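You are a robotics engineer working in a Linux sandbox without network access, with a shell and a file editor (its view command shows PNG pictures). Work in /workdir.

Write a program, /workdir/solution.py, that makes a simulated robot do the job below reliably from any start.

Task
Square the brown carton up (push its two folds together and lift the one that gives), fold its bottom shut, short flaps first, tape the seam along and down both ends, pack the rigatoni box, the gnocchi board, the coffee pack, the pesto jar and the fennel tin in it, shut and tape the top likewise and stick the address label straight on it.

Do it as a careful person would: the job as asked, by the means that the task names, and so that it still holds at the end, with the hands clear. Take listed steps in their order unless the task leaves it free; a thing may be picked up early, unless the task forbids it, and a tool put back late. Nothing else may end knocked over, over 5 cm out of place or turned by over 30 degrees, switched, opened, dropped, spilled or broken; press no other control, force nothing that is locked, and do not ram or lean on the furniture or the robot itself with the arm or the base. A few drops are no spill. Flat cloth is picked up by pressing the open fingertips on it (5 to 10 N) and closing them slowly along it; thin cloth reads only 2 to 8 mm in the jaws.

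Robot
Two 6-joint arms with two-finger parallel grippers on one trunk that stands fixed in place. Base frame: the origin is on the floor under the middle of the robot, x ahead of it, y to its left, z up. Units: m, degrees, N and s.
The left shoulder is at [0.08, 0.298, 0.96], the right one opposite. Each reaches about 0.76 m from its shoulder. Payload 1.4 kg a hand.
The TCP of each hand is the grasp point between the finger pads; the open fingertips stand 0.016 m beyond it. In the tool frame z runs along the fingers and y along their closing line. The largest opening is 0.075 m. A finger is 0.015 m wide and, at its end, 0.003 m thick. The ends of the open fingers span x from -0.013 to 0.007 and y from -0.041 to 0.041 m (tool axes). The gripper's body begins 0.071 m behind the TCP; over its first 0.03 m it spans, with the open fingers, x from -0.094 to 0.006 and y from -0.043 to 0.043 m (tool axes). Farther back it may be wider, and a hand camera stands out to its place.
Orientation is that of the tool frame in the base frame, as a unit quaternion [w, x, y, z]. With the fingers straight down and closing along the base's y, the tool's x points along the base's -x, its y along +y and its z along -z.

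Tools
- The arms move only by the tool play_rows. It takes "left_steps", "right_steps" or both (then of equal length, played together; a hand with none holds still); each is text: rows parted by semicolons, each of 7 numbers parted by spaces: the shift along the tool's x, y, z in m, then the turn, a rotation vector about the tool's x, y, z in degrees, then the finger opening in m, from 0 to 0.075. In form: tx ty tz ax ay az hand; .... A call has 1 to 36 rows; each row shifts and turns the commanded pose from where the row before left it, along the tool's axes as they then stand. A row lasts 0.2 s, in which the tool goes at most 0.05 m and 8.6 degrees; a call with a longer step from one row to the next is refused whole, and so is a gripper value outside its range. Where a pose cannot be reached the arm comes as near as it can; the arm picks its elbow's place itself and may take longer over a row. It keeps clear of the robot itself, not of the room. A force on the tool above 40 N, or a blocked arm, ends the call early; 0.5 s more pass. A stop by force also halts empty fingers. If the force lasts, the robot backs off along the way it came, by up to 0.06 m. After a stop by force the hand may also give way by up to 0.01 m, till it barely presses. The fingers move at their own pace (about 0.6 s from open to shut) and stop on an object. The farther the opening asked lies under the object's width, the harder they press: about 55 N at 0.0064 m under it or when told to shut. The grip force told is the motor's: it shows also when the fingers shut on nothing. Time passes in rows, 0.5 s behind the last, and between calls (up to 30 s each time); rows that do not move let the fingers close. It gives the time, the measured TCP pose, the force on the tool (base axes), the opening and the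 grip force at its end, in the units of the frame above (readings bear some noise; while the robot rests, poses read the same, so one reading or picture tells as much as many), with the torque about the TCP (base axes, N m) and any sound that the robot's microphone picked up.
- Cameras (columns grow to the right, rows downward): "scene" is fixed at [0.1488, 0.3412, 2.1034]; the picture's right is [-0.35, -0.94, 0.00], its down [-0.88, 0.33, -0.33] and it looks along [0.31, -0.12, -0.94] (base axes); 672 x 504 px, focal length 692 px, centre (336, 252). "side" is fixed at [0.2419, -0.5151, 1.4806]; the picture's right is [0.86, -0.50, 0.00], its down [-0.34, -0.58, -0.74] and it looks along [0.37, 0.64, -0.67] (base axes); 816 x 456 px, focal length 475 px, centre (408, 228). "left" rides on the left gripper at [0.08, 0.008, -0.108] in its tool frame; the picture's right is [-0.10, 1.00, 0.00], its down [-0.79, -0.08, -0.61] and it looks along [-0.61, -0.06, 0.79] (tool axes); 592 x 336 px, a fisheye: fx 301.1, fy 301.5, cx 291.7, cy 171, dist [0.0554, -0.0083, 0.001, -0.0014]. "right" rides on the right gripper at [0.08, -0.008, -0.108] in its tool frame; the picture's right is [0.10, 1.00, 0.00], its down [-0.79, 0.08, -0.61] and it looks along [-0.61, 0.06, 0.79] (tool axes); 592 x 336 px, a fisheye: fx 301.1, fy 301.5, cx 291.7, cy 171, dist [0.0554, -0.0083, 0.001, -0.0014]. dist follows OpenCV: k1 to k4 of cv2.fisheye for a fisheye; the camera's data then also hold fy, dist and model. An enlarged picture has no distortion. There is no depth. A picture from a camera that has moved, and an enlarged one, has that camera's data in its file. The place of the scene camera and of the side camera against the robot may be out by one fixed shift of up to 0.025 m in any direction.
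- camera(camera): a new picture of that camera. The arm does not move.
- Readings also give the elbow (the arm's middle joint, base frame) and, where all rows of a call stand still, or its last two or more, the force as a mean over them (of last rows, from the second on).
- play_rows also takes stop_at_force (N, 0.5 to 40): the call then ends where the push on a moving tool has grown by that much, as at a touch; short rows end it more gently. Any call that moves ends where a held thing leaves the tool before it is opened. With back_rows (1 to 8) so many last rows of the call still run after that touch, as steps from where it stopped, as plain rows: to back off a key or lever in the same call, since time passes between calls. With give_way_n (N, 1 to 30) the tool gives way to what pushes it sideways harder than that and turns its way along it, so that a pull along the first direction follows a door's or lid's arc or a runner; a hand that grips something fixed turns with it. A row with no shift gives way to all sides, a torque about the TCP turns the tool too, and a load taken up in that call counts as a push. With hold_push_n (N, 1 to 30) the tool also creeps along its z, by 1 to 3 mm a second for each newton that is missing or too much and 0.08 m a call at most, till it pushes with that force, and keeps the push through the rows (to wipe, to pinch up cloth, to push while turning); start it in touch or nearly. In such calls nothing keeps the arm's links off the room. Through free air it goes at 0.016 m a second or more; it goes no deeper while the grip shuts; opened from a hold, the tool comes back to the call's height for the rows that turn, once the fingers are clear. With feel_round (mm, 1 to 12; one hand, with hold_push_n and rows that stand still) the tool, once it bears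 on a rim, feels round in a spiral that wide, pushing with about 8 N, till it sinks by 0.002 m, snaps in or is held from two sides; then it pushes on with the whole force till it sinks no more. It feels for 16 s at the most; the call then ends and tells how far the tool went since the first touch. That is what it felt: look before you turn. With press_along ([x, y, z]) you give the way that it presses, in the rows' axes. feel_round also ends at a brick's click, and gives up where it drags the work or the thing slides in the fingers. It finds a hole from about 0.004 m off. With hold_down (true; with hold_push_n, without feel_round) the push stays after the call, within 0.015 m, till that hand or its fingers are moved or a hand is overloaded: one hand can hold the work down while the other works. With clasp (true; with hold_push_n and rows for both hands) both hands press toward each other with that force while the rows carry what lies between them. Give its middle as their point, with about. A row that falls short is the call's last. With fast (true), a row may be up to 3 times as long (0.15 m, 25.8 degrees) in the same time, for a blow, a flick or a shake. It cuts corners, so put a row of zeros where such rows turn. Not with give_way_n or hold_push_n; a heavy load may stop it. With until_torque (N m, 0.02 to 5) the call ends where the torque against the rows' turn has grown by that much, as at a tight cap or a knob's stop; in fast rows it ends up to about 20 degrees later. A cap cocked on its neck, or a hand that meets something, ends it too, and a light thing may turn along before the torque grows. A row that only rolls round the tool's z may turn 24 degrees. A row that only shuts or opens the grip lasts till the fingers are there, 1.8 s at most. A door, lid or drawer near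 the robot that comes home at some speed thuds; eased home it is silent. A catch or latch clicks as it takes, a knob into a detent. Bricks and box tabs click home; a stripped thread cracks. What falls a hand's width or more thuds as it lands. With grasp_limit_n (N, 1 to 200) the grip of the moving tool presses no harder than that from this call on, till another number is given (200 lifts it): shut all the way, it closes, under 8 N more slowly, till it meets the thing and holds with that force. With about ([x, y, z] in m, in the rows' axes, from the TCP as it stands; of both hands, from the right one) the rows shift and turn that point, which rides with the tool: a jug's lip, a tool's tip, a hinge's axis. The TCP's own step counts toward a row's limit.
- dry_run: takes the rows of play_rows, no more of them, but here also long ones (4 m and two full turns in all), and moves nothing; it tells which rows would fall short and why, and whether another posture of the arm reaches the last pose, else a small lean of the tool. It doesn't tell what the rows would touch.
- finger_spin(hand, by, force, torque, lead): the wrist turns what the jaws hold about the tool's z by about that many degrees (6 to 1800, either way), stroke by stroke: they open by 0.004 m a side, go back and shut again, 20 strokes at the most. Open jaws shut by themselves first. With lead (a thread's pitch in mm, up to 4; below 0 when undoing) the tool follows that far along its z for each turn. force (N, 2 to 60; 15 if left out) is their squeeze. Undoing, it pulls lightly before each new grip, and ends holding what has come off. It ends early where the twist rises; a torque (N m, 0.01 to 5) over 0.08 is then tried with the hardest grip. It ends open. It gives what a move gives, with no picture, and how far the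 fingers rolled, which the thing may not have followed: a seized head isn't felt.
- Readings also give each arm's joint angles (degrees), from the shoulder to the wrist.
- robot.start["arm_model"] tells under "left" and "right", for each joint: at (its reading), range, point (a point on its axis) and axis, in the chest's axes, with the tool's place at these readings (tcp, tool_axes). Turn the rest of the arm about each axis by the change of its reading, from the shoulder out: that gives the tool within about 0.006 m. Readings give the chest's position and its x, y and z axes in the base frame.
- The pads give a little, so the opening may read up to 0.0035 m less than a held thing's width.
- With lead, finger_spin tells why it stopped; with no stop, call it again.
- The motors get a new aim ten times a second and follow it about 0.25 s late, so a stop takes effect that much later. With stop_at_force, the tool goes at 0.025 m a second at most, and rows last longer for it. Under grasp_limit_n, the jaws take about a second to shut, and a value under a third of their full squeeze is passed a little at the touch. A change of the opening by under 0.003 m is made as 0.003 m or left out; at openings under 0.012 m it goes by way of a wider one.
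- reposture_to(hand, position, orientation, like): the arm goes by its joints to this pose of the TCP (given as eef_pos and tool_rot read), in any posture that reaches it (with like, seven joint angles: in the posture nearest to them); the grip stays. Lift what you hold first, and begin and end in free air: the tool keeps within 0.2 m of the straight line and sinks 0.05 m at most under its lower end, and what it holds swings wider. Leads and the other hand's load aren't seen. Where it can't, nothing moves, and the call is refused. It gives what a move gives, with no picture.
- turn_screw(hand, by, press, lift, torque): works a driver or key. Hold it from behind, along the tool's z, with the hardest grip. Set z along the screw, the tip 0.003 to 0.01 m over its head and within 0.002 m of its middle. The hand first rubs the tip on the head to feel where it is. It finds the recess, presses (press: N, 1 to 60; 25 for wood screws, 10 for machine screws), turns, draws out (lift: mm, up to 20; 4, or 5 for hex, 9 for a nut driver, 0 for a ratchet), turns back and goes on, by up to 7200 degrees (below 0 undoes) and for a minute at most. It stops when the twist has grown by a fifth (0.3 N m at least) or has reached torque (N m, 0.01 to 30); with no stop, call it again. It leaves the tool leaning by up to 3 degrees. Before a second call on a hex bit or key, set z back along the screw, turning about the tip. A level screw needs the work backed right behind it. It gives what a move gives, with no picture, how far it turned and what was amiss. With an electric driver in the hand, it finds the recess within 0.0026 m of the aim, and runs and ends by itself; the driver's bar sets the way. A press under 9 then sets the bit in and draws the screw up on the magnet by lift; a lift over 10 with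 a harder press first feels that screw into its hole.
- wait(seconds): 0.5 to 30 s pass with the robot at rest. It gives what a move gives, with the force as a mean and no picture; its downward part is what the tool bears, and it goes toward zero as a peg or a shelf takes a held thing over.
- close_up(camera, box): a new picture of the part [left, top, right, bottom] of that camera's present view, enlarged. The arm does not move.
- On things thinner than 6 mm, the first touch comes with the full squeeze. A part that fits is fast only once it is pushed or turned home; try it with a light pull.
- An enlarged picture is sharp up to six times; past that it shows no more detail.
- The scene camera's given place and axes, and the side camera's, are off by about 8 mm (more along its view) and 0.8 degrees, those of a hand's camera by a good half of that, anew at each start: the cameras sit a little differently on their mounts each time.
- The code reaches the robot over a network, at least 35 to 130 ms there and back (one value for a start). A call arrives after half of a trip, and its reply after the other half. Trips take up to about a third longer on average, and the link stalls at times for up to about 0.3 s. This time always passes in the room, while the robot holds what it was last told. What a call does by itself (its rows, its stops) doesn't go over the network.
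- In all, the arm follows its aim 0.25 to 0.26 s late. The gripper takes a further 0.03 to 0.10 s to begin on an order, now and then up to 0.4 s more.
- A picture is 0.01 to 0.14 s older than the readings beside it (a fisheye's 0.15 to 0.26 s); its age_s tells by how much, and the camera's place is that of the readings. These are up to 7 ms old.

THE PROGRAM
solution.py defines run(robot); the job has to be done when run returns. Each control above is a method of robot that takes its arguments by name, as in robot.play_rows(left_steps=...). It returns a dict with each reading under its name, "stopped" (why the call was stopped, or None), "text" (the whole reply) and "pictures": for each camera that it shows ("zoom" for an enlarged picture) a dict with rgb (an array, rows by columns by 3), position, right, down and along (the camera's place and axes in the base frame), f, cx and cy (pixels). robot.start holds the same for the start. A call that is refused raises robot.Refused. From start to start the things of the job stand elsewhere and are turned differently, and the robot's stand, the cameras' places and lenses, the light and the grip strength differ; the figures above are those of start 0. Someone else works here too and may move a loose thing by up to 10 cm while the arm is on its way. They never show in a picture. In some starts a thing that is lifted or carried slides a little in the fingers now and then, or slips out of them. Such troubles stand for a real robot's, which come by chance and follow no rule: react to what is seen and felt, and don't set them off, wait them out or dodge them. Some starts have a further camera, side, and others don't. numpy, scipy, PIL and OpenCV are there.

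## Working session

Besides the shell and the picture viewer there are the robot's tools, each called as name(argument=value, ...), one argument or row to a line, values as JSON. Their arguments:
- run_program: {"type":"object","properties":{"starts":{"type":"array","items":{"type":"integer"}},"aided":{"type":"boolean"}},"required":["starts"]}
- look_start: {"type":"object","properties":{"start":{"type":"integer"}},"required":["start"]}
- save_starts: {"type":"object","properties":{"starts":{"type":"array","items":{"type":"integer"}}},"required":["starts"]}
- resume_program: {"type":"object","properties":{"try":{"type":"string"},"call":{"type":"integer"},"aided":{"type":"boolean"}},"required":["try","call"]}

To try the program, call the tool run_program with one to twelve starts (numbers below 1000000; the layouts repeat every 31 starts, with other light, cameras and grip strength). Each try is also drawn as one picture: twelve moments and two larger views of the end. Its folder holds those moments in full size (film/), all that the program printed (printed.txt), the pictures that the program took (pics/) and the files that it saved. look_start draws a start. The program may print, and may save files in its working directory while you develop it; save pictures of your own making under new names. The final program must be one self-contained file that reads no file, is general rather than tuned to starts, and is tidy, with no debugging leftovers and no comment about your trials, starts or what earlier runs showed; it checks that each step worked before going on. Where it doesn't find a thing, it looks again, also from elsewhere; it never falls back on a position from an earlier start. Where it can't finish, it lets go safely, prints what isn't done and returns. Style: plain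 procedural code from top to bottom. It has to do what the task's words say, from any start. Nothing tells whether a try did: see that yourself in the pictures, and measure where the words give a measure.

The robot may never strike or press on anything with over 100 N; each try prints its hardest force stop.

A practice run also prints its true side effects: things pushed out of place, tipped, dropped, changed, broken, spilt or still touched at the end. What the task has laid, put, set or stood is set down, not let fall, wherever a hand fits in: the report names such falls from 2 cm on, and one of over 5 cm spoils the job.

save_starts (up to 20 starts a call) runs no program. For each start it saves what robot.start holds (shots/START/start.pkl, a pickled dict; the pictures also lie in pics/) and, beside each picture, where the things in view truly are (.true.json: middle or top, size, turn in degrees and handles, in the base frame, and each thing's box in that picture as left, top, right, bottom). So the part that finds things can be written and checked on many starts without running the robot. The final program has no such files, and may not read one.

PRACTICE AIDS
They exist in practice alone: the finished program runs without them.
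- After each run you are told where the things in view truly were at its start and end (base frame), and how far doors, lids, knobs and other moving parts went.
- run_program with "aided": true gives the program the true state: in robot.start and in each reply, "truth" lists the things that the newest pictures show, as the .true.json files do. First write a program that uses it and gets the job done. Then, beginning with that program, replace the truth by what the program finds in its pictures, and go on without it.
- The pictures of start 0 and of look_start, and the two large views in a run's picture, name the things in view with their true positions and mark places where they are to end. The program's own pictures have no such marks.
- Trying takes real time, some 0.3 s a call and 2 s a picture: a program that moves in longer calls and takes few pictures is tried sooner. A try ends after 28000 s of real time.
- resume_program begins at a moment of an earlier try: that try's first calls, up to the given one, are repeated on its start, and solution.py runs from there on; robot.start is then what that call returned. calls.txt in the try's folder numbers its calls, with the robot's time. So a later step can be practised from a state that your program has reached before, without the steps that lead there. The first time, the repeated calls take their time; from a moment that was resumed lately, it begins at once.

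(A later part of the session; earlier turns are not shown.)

```bash
cd /workdir && cat job.py
```

```text
OTHER = {"left": "right", "right": "left"}
INNER_FINGER = TIP + 0.039 * Y
ON_FLAPS, UPRIGHT = TABLE + FLAP + WALL, TABLE + CARD + WALL


def need(result, what):
    if not result:
        raise Unfinished(what)
    return result


def both(pairs):
    return {h: [pair[h] for pair in pairs] for h in SIDE}


def back_off():
    """Opens the hands and draws them back and up from wherever they are."""
    for hand in SIDE:
        S.point[hand], S.load[hand] = TIP, (0.0, ZERO)
        way = Way(*pose(hand), max(S.cmd[hand].grip, min(0.075, width(hand) + 0.012)))
        try:
            play({hand: [way, drawn_back(way, 0.05), raised(drawn_back(way, 0.09), max(0.02, 0.98 - way.p[2]))]}, step=0.015)
        except Stopped:
            pass


def tried(action, *args):
    """Runs an action; if a move of it is stopped, the hands back off."""
    try:
        action(*args)
        return True
    except Stopped as why:
        print("Stopped:", why)
        back_off()
        return False


def study_postures(hand, box, count=10):
    """Varied postures of one arm from which its camera sees most of the flat carton's outline."""
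    random, s, middle = np.random.default_rng(4), SIDE[hand], middle_of(box)
    corners = middle + footprint((0.28, 0.41), heading(box.F))
    rim = np.array([np.linspace(a, b, 10) for a, b in zip(corners, np.roll(corners, 1, 0))])
    lens, (p0, R0), postures = S.robot.start["pictures"][hand], S.first[hand], []
    for _ in range(20000):
        p = middle + vec(random.uniform(-0.15, 0.1), s * random.uniform(-0.05, 0.28), random.uniform(0.15, 0.3))
        R = (rz(bearing(p - vec(0.06, 0.3 * s, 0))) @ ry(-random.uniform(-15, 45)) @ rx(random.uniform(-45, 45))
             @ DOWN @ rz(random.uniform(-100, 100)))
        q, spare = solve_arm(hand, p, R)
        eye = p + R @ CAMERA
        if spare < 6 or not 0.26 < p[0] < 0.56 or eye[2] < 0.93 or eye[0] < 0.2 or max(p[1], eye[1]) > 0.34:
            continue
        u, v = (project(shifted(lens, eye, R @ R0.T), rim) - (lens["cx"], 0)).T
        seen = (np.abs(u) < 285) & (v > 5) & ((v < 140) | (v < 280) & ((np.abs(u) > v - 60) | (np.abs(u) < 60)))
        if (seen.sum(0) >= 3).sum() >= 3 and seen.sum() >= 22:
            postures.append(q)
        if len(postures) == count:
            break
    order = [REST]
    while postures:
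        order.append(postures.pop(np.argmin([np.abs(q - order[-1]).max() for q in postures])))
    return order[1:]


def study_carton():
    """Finds the flat carton and learns from many views of it how far the arms and cameras are from their readings."""
    play({h: joint_path(h, REST) for h in SIDE}, step=0.04, rest=1)
    for _ in range(3):
        S.overview = snap("scene")
        box = find_flat_carton(S.overview)
        if not box:
            continue
        pics, high = [snap("scene", middle_of(box))], vec(0, -10, -15, 0, 0, 0)
        for hand in SIDE:
            postures = need(study_postures(hand, box), "the flat carton is out of the hands' sight")
            play({hand: joint_path(hand, (REST + postures[0]) / 2 + high)}, step=0.045, swing=8)
            for q in postures:
                play({hand: joint_path(hand, q)}, step=0.045, swing=8, rest=2)
                pics.append(snap(hand))
            play({hand: joint_path(hand, (REST + q) / 2 + high, REST)}, step=0.045, swing=8)
        box, support = calibrate(pics, box)
        S.cmd = {h: Way(*true_pose(h, *S.sent[h], S.errors[h]), 0.075) for h in SIDE}
        again = fit_carton([snap("scene", middle_of(box))], box, FLAT, np.zeros(9))
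        if min(support.values()) > 0.45 and again[2] > 0.4 and np.linalg.norm(again[0].c - box.c) < 0.004:
            return box
    raise Unfinished("the flat carton was not found")


def find_gun(close):
    """Finds the tape gun's hub and yaw; with close, or where the scene camera doesn't show it, by the right hand's camera."""
    near = S.gun.p if S.gun else vec(S.edge + 0.25, -0.45, TABLE + 0.05)
    pic = snap("scene")
    for shift in (0, 0.08, -0.08, 0, None):
        hub = find_hub(pic, near, 0.2)
        handle = find_handle(pic, hub.p)
        if hub.score > 1.1:
            near = hub.p
        if min(hub.score, handle.score) > 1.1 and not close:
            return Find(handle.p + rz(handle.yaw) @ vec(0.128, 0.024, 0), handle.yaw, handle.score)
        if shift is not None:
            pic, close = look_at("right", near + vec(-0.08, shift * (hub.score < 1.1) - 0.03, 0), 0.27, (-80, 100), S.around), False
    raise Unfinished("the tape gun was not found")


def on_table(P):
    """Where goods may lie: within the left arm's reach."""
    return np.hypot(P[..., 0] - 0.06, P[..., 1] - 0.3) < 0.77


def widen_bounds():
    """Where goods lie there is table, so the wall and whatever stands behind them are farther off."""
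    for name, at in S.goods.items():
        S.bounds = np.maximum(S.bounds, (at.p + footprint(GOODS[name].size, at.yaw)).max(0)[:2] + 0.035)


def survey(box):
    """Notes where the table ends and where the other things lie."""
    pic = snap("scene")
    S.edge = min(near_table_edge(pic), middle_of(box)[0] - 0.09)
    flat = [block(middle_of(box), heading(box.F), 0.28, 0.41, 1.0)]
    for name in GOODS:
        found = find_good(pic, name, (0.48, 0.15), (0.29, 0.4), allowed=lambda P: on_table(P) & (gaps(P, flat) > 0.015))
        if found.score > 1.0:
            S.goods[name] = found
    found = find_label(pic, (0.65, -0.3), (0.22, 0.22), LABEL_LEVEL)
    S.label = found if found.score > 1.2 else None
    S.bounds = vec(max(0.68, S.edge + 0.46), 0.44)
    widen_bounds()
    S.gun, S.roller = find_gun(False), -GUN_GRASP.T @ HANDLE


def at_left_fold(base, angle, newtons, off=0.0, up=0.0):
    """The shut left fingers on the table against the lower fold. The base is the middle of the wall that lies there."""
    down = min(newtons, ramp(angle, [10, 30, 45], [10, 2, 0]))
    return tip(on(base, 0, 0.127 + off, up + ramp(angle, [35, 60], [0.001, 0.006])),
               base.F @ rx(-ramp(angle, [65, 95], [17, 32])) @ DOWN, 0, base.F @ vec(0, -newtons, -down))


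def toward_left_fold(base, angle):
    return base.F @ unit(vec(0, 0.24 + 0.17 * cos(angle), -0.17 * sin(angle)))


def at_right_fold(base, angle, newtons, lift=0.006, off=0.0, up=0.0):
    """The side of the shut right fingers against the fold that rises; they push toward the other fold."""
    R = base.F @ ry(-min(12, angle / 5)) @ rx(ramp(angle, [20, 80], [0, -15])) @ DOWN
    depth = ramp(angle, [0, 35, 90], [0.006 - lift, 0.012, 0.016])
    fold = on(base, 0, -0.12 - 0.173 * cos(angle) - 0.003 * sin(angle) - off, 0.003 + 0.173 * sin(angle) + up)
    return tip(fold + R @ vec(0, -0.003 - 0.16 * depth, depth), R, 0, newtons * toward_left_fold(base, angle))


def round_right_fold(base, angle, newtons=0.0, down=0.0, off=0.0, back=0.0):
    """The open right fingers with the risen fold between their tips. Past square, the left one rests on top."""
    R, depth = base.F @ ry(-10) @ rx(30) @ DOWN, ramp(angle, [85, 97], [0.022, 0.032])
    finger = on(base, 0, -0.125 - 0.17 * cos(angle) + depth * cos(max(angle, 60)) / sin(max(angle, 60)) - off, 0.008 + 0.17 * sin(angle) - depth)
    return tip(finger + R @ vec(0, 0.0325, -back), R, 0.065, newtons * toward_left_fold(base, angle) - down * Z)


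def base_of(box, angle):
    F = rz(heading(box.F))
    return Box(middle_of(box) * vec(1, 1, 0) + TABLE * Z + 0.085 * cos(angle) * F @ Y, F)


def lying_on(base, angles):
    return [(lying(on(base, 0, -0.085 * cos(angle), 0), heading(base.F), angle), angle) for angle in angles]


def break_creases(base, newtons):
    """Pushes the two folds together and lifts the right one, till the walls have their first bend."""
    travel({"left": at_left_fold(base, 2, 0, 0.004, 0.1), "right": at_right_fold(base, 2, 0, 0, 0.008, 0.1)})
    play({"left": [at_left_fold(base, 2, 0, 0.004, 0.004)], "right": [at_right_fold(base, 2, 0, 0, 0.008)]}, step=0.02, rest=1)
    play({"left": [at_left_fold(base, 2, 0, 0.002)._replace(push=-8 * Z)]}, step=0.006)
    play({"left": [at_left_fold(base, 2, part * newtons) for part in (0.3, 0.6, 1)],
          "right": [at_right_fold(base, 2, part * newtons, lift) for part, lift in ((0.3, 0), (0.6, 0.002), (1, 0.008))]}, step=0.008, rest=1)
    peek('push')
    play(both([{"left": at_left_fold(base, angle, newtons), "right": at_right_fold(base, angle, newtons)} for angle in (4, 6, 8)]), step=0.005)
    peek('eight')
    arc = ((12, 0.85 * newtons), (20, 20), (35, 15), (50, 11), (62, 9), (75, 8))
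    play({"left": [at_left_fold(base, min(angle, 35), 0.8 * push) for angle, push in arc],
          "right": [at_right_fold(base, *at) for at in arc]}, step=0.012, rest=4)
    peek('eighty')
    play({"left": [at_left_fold(base, 35, push) for push in (5, 3, 1)] + [at_left_fold(base, 30, 0, 0.008, up) for up in (0.01, 0.12)],
          "right": [at_right_fold(base, *at) for at in ((60, 5), (45, 3), (30, 1))] + [at_right_fold(base, 20, 0, off=0.01, up=up) for up in (0, 0.15)]},
         step=0.02)


def swing_walls(base, start):
    """Swings the walls well past square, so that they spring back to about square; gives the carton's base.

    On the way the carton slides to the right, where both arms have room."""
    def slid(by):
        return base._replace(c=on(base, 0, -by, 0))

    def cost(by):
        backing = at_left_fold(slid(by), 95, 0)
        return (strain([{"left": backing, "right": round_right_fold(slid(by), 138)}])
                + 500 * max(0, 0.04 - leeway("left", backing, loose_blocks())) + 40 * abs(slid(by).c[1] + 0.04))

    slide = min(np.arange(0, 0.01 + 0.15 * max(0, cos(start)), 0.01), key=cost)
    log('slide', slide)
    travel({"left": at_left_fold(base, start, 0, 0.03, 0.15), "right": raised(round_right_fold(base, start, 0, 0, 0.018, 0.05), 0.06, 0.065)})
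    play({"left": [at_left_fold(base, start, 0, 0.012, 0.02), at_left_fold(base, start, 0, 0.004)],
          "right": [round_right_fold(base, start, 0, 0, 0.018, back) for back in (0.05, 0)]}, step=0.02)
    peek('cage')
    arc = [(slid(slide * ramp(t, [0.3, 0.8], [0, 1])), ramp(t, [0, 1], [start, 92]), ramp(t, [0, 0.7], [2, 8])) for t in np.linspace(0, 1, 11)]
    play({"left": [at_left_fold(*at) for at in arc], "right": [round_right_fold(*at) for at in arc]}, step=0.012, rest=1)
    peek('ninety')
    base = slid(slide)
    play({"left": [at_left_fold(base, 100, 4)], "right": [round_right_fold(base, 100, 6, 7)]}, step=0.008, rest=1)
    peek('hundred')
    last = S.cmd["left"]
    play({"left": [Way(drawn_back(last, by).p + 0.5 * by * base.F @ Y, last.R) for by in (0.01, 0.06, 0.15)],
          "right": [round_right_fold(base, angle, 3, 11) for angle in (102, 106, 112)]}, step=0.015)
    play({"right": [round_right_fold(base, angle, 1, ramp(angle, [112, 135], [12, 8])) for angle in (118, 126, 132, 139)]}, step=0.012, rest=1)
    peek('over')
    call("wait", seconds=5)
    play({"right": [round_right_fold(base, angle, 0, ramp(angle, [95, 130], [0, 5])) for angle in range(130, 79, -10)]
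          + [round_right_fold(base, 80, 0, 0, 0.015, back) for back in (0, 0.07)]}, step=0.02)
    return base


def clasping(middle, yaw, pitches, half, newtons=0.0):
    """Both hands, with shut fingers against the short walls. The pitch is one for both, or one for each."""
    F = rz(yaw)
    return {h: tip(middle + F @ vec(0, s * half, 0), F @ ry(-pitch) @ rx(-s * 30) @ DOWN, 0, -s * newtons * F @ Y)
            for (h, s), pitch in zip(SIDE.items(), np.broadcast_to(pitches, 2))}


def easy_pitches(places, half, liked=35):
    """The pitch for each hand that suits it best at all these places, which are a middle and a yaw each."""
    return [cheapest([(0.05 * abs(pitch - liked), pitch) for pitch in range(10, 61, 10)],
                     lambda pitch: strain([{h: clasping(p, yaw, pitch, half)[h]} for p, yaw in places], loose_blocks()))[1] for h in SIDE]


def over_clasp(point, yaw):
    return clasping(point + 0.1 * Z, yaw, easy_pitches([(point + 0.1 * Z, yaw)], 0.17), 0.17)


def clasp(point, yaw, pitches, newtons):
    travel(over_clasp(point, yaw))
    play(both([clasping(point, yaw, pitches, 0.145)]))
    play(both([clasping(point, yaw, pitches, 0.124), clasping(point, yaw, pitches, 0.124, newtons)]), step=0.007, rest=2)


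def unclasp(point, yaw, pitches):
    play(both([clasping(point, yaw, pitches, 0.124), clasping(point, yaw, pitches, 0.15)]), step=0.012)
    play(both([over_clasp(point, yaw)]))


def shift_carton(box, goal, packed=False):
    """Takes the carton between both hands to another place and turns it. Once it is packed, it slides there."""
    a, b = (middle_of(at) + 0.015 * Z for at in (box, goal))
    yaws, (newtons, lift) = (heading(box.F), heading(goal.F)), (11, 0) if packed else (7, 0.015)
    pitches = easy_pitches(list(zip((a, b), yaws)), 0.14)
    clasp(a, yaws[0], pitches, newtons)
    play(both([clasping(a + t * (b - a) + lift * Z, ramp(t, [0, 1], yaws), pitches, 0.124, newtons) for t in np.linspace(0, 1, 8)]),
         step=0.012, swing=5)
    play(both([clasping(b - 0.002 * Z, yaws[1], pitches, 0.124, newtons)]), step=0.006, rest=1)
    peek('shifted')
    unclasp(b, yaws[1], pitches)


def holding(box):
    place = middle_of(box) + 0.015 * Z, heading(box.F)
    return [clasping(*place, easy_pitches([place], 0.14), 0.14)]


def find_carton(box, upper=(0, 0, 0, 0), lower=0):
    return need(locate([(box, 90)], upper, lower), "the carton was not found as it should stand")[0]


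def bring_carton(box, goal, upper=(0, 0, 0, 0), lower=0, packed=False):
    """Shifts the carton till it is seen at the goal."""
    for _ in range(3):
        if np.linalg.norm(box.c - goal.c) < 0.02 and abs(heading(box.F) - heading(goal.F)) < 5:
            break
        shift_carton(box, goal, packed)
        box = find_carton(goal, upper, lower)
    return box


def tipping(box, hold):
    return [clasping(on(box, hold[0], 0, hold[1]), heading(box.F), 62, 0.14)]


def tip_over(box, goal, hold):
    """Takes the carton by its short walls at the hold (across, up), turns it a quarter forward and sets it down."""
    a, b = (on(at, hold[0], 0, hold[1]) for at in (box, goal))
    yaws = heading(box.F), heading(goal.F)
    clasp(a, yaws[0], 62, 7)
    peek('clasp')
    high = max(a[2], b[2]) + 0.055
    path = [(0, min(high, a[2] + 0.06), 55), (0.6, high, 30), (1, high - 0.02, -5)]
    play(both([clasping(vec(*(a + t * (b - a))[:2], z), ramp(t, [0, 1], yaws), pitch, 0.124, 7) for t, z, pitch in path]),
         step=0.015, swing=5, rest=2)
    peek('hang')
    play(both([clasping(b, yaws[1], -5, 0.124, 7)]), step=0.008, rest=2)
    unclasp(b, yaws[1], -5)


def on_short_flap(box, hand, angle, newtons=0.0, off=0.0):
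    """The open fingers on the outside of a short flap, pushing square to it."""
    s, radius = SIDE[hand], ramp(angle, [30, 75], [0.06, 0.05])
    along, up = HALF_LONG - radius * sin(angle) + (0.007 + off) * cos(angle), radius * cos(angle) + 0.003 * sin(angle) - 0.0035
    return tip(on(box, 0, s * along, up), box.F @ tool(-90 * s, ramp(angle, [60, 120], [32, 20])), 0.06,
               newtons * box.F @ vec(0, -s * cos(angle), -sin(angle)))


def on_short_flaps(box, angle, newtons=0.0, off=0.0):
    return {h: on_short_flap(box, h, angle, newtons, off) for h in SIDE}


def astride(box, lean, gap, up, along=0.085, down=0.0):
    """Both hands astride the ends of the far long flap, with their inner fingertips over the short flaps."""
    L = box.F @ ry(-lean)
    return {h: tip(on(box, HALF_WIDE - 0.037 - 0.2 * max(up, 0), s * along, up) + (gap / 2 + 0.0015) * L @ X,
                   L @ tool(-90 * s, 60), gap, -down * Z) for h, s in SIDE.items()}


def on_long_flap(box, hand, angle, radius, along, off=0.0, push=ZERO):
    """The shut left fingers on the outside of the near flap, or the inner one of the open right fingers on the far flap.

    When that flap is flat, the outer finger stands behind the far wall."""
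    s = SIDE[hand]
    across = HALF_WIDE - radius * sin(angle) + (0.006 + off) * cos(angle)
    point = on(box, -s * across, along, radius * cos(angle) + (0.004 + off) * sin(angle))
    if hand == "left":
        return tip(point, box.F @ ry(-15) @ tool(-90, 45), 0, box.F @ push)
    R = box.F @ ry(-15) @ tool(90, 45, 42)
    return Way(point - R @ INNER_FINGER, R, 0.075, box.F @ push)


def fold_short_flaps(box):
    """Bends both short flaps in at once, step by step as they give, and on past flat so that they lose their spring."""
    travel(on_short_flaps(box, 0, 0, 0.05))
    play(both([on_short_flaps(box, 0, 0, 0.015), on_short_flaps(box, 5, 3)]), step=0.015)
    for _ in range(14):
        left, right = ((contact(h) - box.c) @ box.F for h in SIDE)
        angle = np.degrees(np.arctan2(HALF_LONG + 0.006 - (left[1] - right[1]) / 2, (left[2] + right[2]) / 2 + 0.001))
        push = np.mean([effort(h) @ unit(on_short_flap(box, h, angle, 1).push) for h in SIDE])
        log('  short %.0f %.1f' % (angle, push))
        if angle > 108:
            break
        play(both([on_short_flaps(box, min(angle + 14, 120), np.clip(push, 3, 14))]), step=0.008)
    peek('bent')
    play(both([on_short_flaps(box, a, ramp(a, [60, 105], [0, 3])) for a in range(105, -1, -15)]), step=0.025)


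def lean_far_flap(box):
    """Holds the short flaps down and bends the far flap over them, so that it keeps them down."""
    play(both([astride(box, 25, 0.075, 0.075, 0.18), astride(box, 15, 0.075, 0.05, 0.14)]))
    play(both([astride(box, 15, 0.075, 0.035, 0.105), astride(box, 15, 0.075, 0.018, 0.09, 3),
               astride(box, 15, 0.075, -0.006, down=9)]), step=0.01, rest=1)
    peek('in')
    play(both([astride(box, lean, gap, ramp(lean, [15, 72], [-0.006, 0.002]), down=9)
               for lean, gap in ((30, 0.07), (45, 0.06), (60, 0.045), (66, 0.033), (70, 0.022), (72, 0.0125))]),
         step=0.006, swing=4, rest=2)
    peek('lean')
    call("wait", seconds=8)
    play(both([astride(box, 70, 0.025, 0.002, down=7), astride(box, 64, 0.045, 0.001, down=5),
               astride(box, 55, 0.075, 0.0, down=3), astride(box, 50, 0.075, 0.014)]), step=0.006, swing=4, rest=1)
    peek('open')
    play(both([astride(box, 50, 0.075, 0.018, 0.14), astride(box, 45, 0.075, 0.06, 0.2)]), step=0.02)
    peek('out')


def flap_way(box, hand, angle, newtons=0.0, off=0.0):
    push = newtons * vec(SIDE[hand] * cos(angle), 0, -sin(angle))
    along = ramp(angle, [30, 90], [-0.015, 0.015]) if hand == "left" else -0.005
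    return on_long_flap(box, hand, angle, ramp(angle, [30, 80], [0.068, 0.052]), along, off, push)


def press_long_flap(box, hand, backing):
    """Bends a long flap flat, always pushing square to it, while the other hand holds the carton at its waypoint."""
    s, other = SIDE[hand], OTHER[hand]
    for _ in range(14):
        held = box._replace(c=on(box, ((contact(other) - contact(other, backing)) @ box.F)[0], 0, 0))
        across, _, up = (contact(hand) - held.c) @ box.F
        angle = np.degrees(np.arctan2(HALF_WIDE + s * across + 0.004, up - 0.004))
        normal = box.F @ vec(s * cos(angle + 5), 0, -sin(angle + 5))
        push = np.clip(effort(hand) @ normal, 3, 14) * normal
        log('  long %.0f %.1f %.0f' % (angle, np.linalg.norm(push), 1000 * (held.c - box.c)[0]))
        if angle > 83:
            break
        play({hand: [flap_way(held, hand, min(angle + 14, 90))._replace(push=push)],
              other: [backing._replace(push=backing.push - 0.8 * push * vec(1, 1, 0))]}, step=0.008)
    play({hand: [flap_way(box, hand, 90, 18)], other: [backing]}, step=0.01, rest=1)


def fold_long_flaps(box):
    """Presses the far flap flat while the left hand backs the carton, then the near flap."""
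    S.point["right"] = INNER_FINGER
    play({"left": [on_long_flap(box, "left", 0, 0.06, 0.17, 0.03)] + [on_long_flap(box, "left", 0, 0.012, 0, off) for off in (0.025, 0.001)],
          "right": [on_long_flap(box, "right", 30, 0.08, -0.15, 0.035)] + [flap_way(box, "right", 30, 0, off) for off in (0.03, 0.005)]})
    press_long_flap(box, "right", S.cmd["left"])
    peek('far')
    backing = on_long_flap(box, "right", 90, 0.062, -0.005, 0, vec(0, 0, -18))
    play({"left": [on_long_flap(box, "left", 0, 0.012, 0, 0.015), flap_way(box, "left", 0, 0, 0.015), flap_way(box, "left", 0)],
          "right": [S.cmd["right"], backing]})
    press_long_flap(box, "left", backing)
    peek('near')
    call("wait", seconds=8)
    play(both([{h: flap_way(box, h, *at) for h in SIDE} for at in ((88, 8), (72, 4), (55, 0), (45, 0, 0.015))]
              + [{h: on_long_flap(box, h, 45, 0.08, 0.17 * s, 0.04) for h, s in SIDE.items()}]), step=0.02)
    S.point["right"] = TIP
    peek('free')


def folding(box):
    return [astride(box, 15, 0.075, 0.035, 0.105), astride(box, 72, 0.0125, 0.002), {h: flap_way(box, h, 90) for h in SIDE},
            {"left": on_long_flap(box, "left", 0, 0.012, 0), "right": flap_way(box, "right", 30)}, on_short_flaps(box, 120)]


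def fold_flaps(box):
    fold_short_flaps(box)
    peek('short')
    lean_far_flap(box)
    fold_long_flaps(box)


GUN_GRASP = tool(180, -20)


def at_handle(yaw, hand_yaw, up=0.0, grip=None):
    """The right hand at the handle of the gun, as it lies when turned to that yaw about its roll."""
    return Way(vec(*S.gun.p[:2], TABLE + 0.029 + up) + rz(yaw) @ (HANDLE - HUB), rz(hand_yaw) @ GUN_GRASP, grip)


def gun_yaw_in_reach():
    yaw = S.gun.yaw
    while solve_arm("right", *at_handle(yaw, yaw)[:2])[0][5] - S.errors["right"][5] > 113 and yaw < S.gun.yaw + 40:
        yaw += 1
    return yaw


def fetch_gun():
    """Swings the handle round to where the wrist can take it, grips it and lifts the gun."""
    yaw, held = S.gun.yaw, gun_yaw_in_reach()
    travel({"right": at_handle(yaw, held - 3, 0.14, 0.07)})
    play({"right": [at_handle(yaw, held - 3, up) for up in (0.05, 0)]}, rest=1)
    play({"right": [at_handle((yaw + held) / 2, held, 0, 0.05), at_handle(held, held, 0, 0.035), at_handle(held, held, 0, 0)]},
         step=0.008, rest=4)
    if not 0.018 < width("right") < 0.027:
        raise Stopped("the gun's handle is not in the jaws")
    S.point["right"] = S.roller = -GUN_GRASP.T @ HANDLE
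    S.load["right"] = (4.8, S.point["right"] + GUN_GRASP.T @ GUN_MASS)
    play({"right": [at_handle(held, held, 0.05)]}, step=0.012)
    play({"right": [at_handle(held, held, 0.24)]})


def return_gun():
    yaw, held = S.gun.yaw, gun_yaw_in_reach()
    play({"right": swing_path("right", at_handle(held, held, 0.24)) + [at_handle(held, held, 0.04)]}, step=0.02, swing=5)
    play({"right": [at_handle(held, held)]}, step=0.008, rest=1)
    S.point["right"], S.load["right"] = TIP, (0.0, ZERO)
    play({"right": [at_handle(held, held, 0, 0.03), at_handle((yaw + held) / 2, held, 0, 0.04),
                    at_handle(yaw - 4, held - 3, 0, 0.05), at_handle(yaw, held - 3, 0, 0.07)]}, step=0.008, rest=1)
    play({"right": [at_handle(yaw, held - 3, 0.05), at_handle(yaw, held, 0.22)]})


def gun_way(box, along, up, slope, forward=0.0, down=0.0):
    """The roller's middle over the seam, with the handle raised by slope from the way that the tape is laid."""
    nose = box.F @ vec(0, -cos(slope), -sin(slope))
    axle = -box.F @ X
    R = np.column_stack([nose, np.cross(axle, nose), axle]) @ GUN_GRASP
    return Way(on(box, 0, along, up) - R @ S.roller, R, None, box.F @ vec(0, forward, -down))


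def across_seam(box, up, grip, newtons=0.0):
    return tip(on(box, 0, 0.085, up), box.F @ tool(-90, 40), grip, -newtons * Z)


def beside_seam(box, up, newtons=0.0, forward=0.0):
    return tip(on(box, 0.064, 0, up), tool(-95, 65), 0, box.F @ vec(0, forward, -newtons))


def roller_along(box):
    return ((contact("right") - box.c) @ box.F)[1]


def hold_flaps(box):
    travel({"left": across_seam(box, 0.1, 0.07)})
    play({"left": [across_seam(box, 0.06, 0.07)]})
    play({"left": [across_seam(box, 0.04, 0.07), across_seam(box, 0.02, 0.06, 10), across_seam(box, 0.003, 0.045, 20)]}, step=0.01, rest=2)


def taping(box):
    return [{"left": across_seam(box, 0.003, 0.045)}, {"left": beside_seam(box, 0.004)}] + [
        {"right": gun_way(box, *at)} for at in ((-0.155, 0.02, 95), (-0.155, -0.058, 98), (0.14, 0.012, 42), (0.14, -0.055, 42))]


def lay_tape(box):
    """Rolls the tape up the right wall, along the seam and down the left wall, and cuts it."""
    end, top = HALF_LONG + ROLLER, ROLLER + 0.0016
    play({"right": swing_path("right", gun_way(box, -0.09, top + 0.035, 90))}, step=0.03, swing=6)
    drop = feel("right", gun_way(box, -0.09, top + 0.012, 90), -Z)
    log('drop', drop)
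    S.point["right"] = S.roller = S.roller + (0.012 - drop) * GUN_GRASP.T @ X
    play({"right": [gun_way(box, -0.09, top + 0.012, 90), gun_way(box, -end - 0.02, top + 0.01, 95),
                    gun_way(box, -end - 0.02, -0.058, 98)]}, step=0.015)
    peek('ready')
    play({"right": [gun_way(box, -end, -0.058, 98), gun_way(box, -end, -0.058, 98, 8)]}, step=0.008, rest=1)
    S.into = box.F @ Y
    guide("right", [gun_way(box, roller_along(box), up, 98, 8) for up in (-0.05, -0.025, -0.008)], step=0.008)
    peek('wall')
    edge = roller_along(box)
    log('edge', edge + end)
    box = box._replace(c=on(box, 0, edge + end, 0))
    play({"right": [gun_way(box, -end, -0.004, 98, 3), gun_way(box, -end + 0.003, top, 98, 1.5),
                    gun_way(box, -end + 0.017, top + 0.002, 98, 2)]}, step=0.005)
    guide("right", [gun_way(box, along, top, 98, 0, 8) for along in (-end + 0.02, -0.09, -0.04, 0.015)], step=0.012)
    peek('half')
    play({"left": [across_seam(box, 0.003, 0.045), across_seam(box, 0.04, 0.045), drawn_back(across_seam(box, 0.05, 0), 0.06),
                   beside_seam(box, 0.08)._replace(p=beside_seam(box, 0.08).p + 0.18 * Y)]}, step=0.025)
    guide("right", [gun_way(box, along, top, slope, 0, 8) for along, slope in
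                    ((0.04, 85), (0.065, 70), (0.088, 55), (0.108, 43))], step=0.012, swing=5)
    peek('top')
    play({"left": [beside_seam(box, 0.04), beside_seam(box, 0.012)]})
    play({"left": [beside_seam(box, 0.004), beside_seam(box, 0.004, 22)]}, step=0.01)
    play({"right": [gun_way(box, 0.11, top + 0.001, 42, 1), gun_way(box, end + 0.007, top - 0.002, 42, 1),
                    gun_way(box, end + 0.007, -0.011, 42, 0, 1)]}, step=0.006, rest=1)
    peek('over')
    play({"left": [beside_seam(box, 0.004, 22, 4)], "right": [gun_way(box, end, -0.012, 42, -8, 1)]}, step=0.007, rest=1)
    log('far wall', roller_along(box) - end)
    S.into = -box.F @ Y
    guide("right", [gun_way(box, roller_along(box), up, 42, -8) for up in (-0.02, -0.04, -0.052)], step=0.008)
    S.box = box; peek('down'); mark('down')
    return box
```

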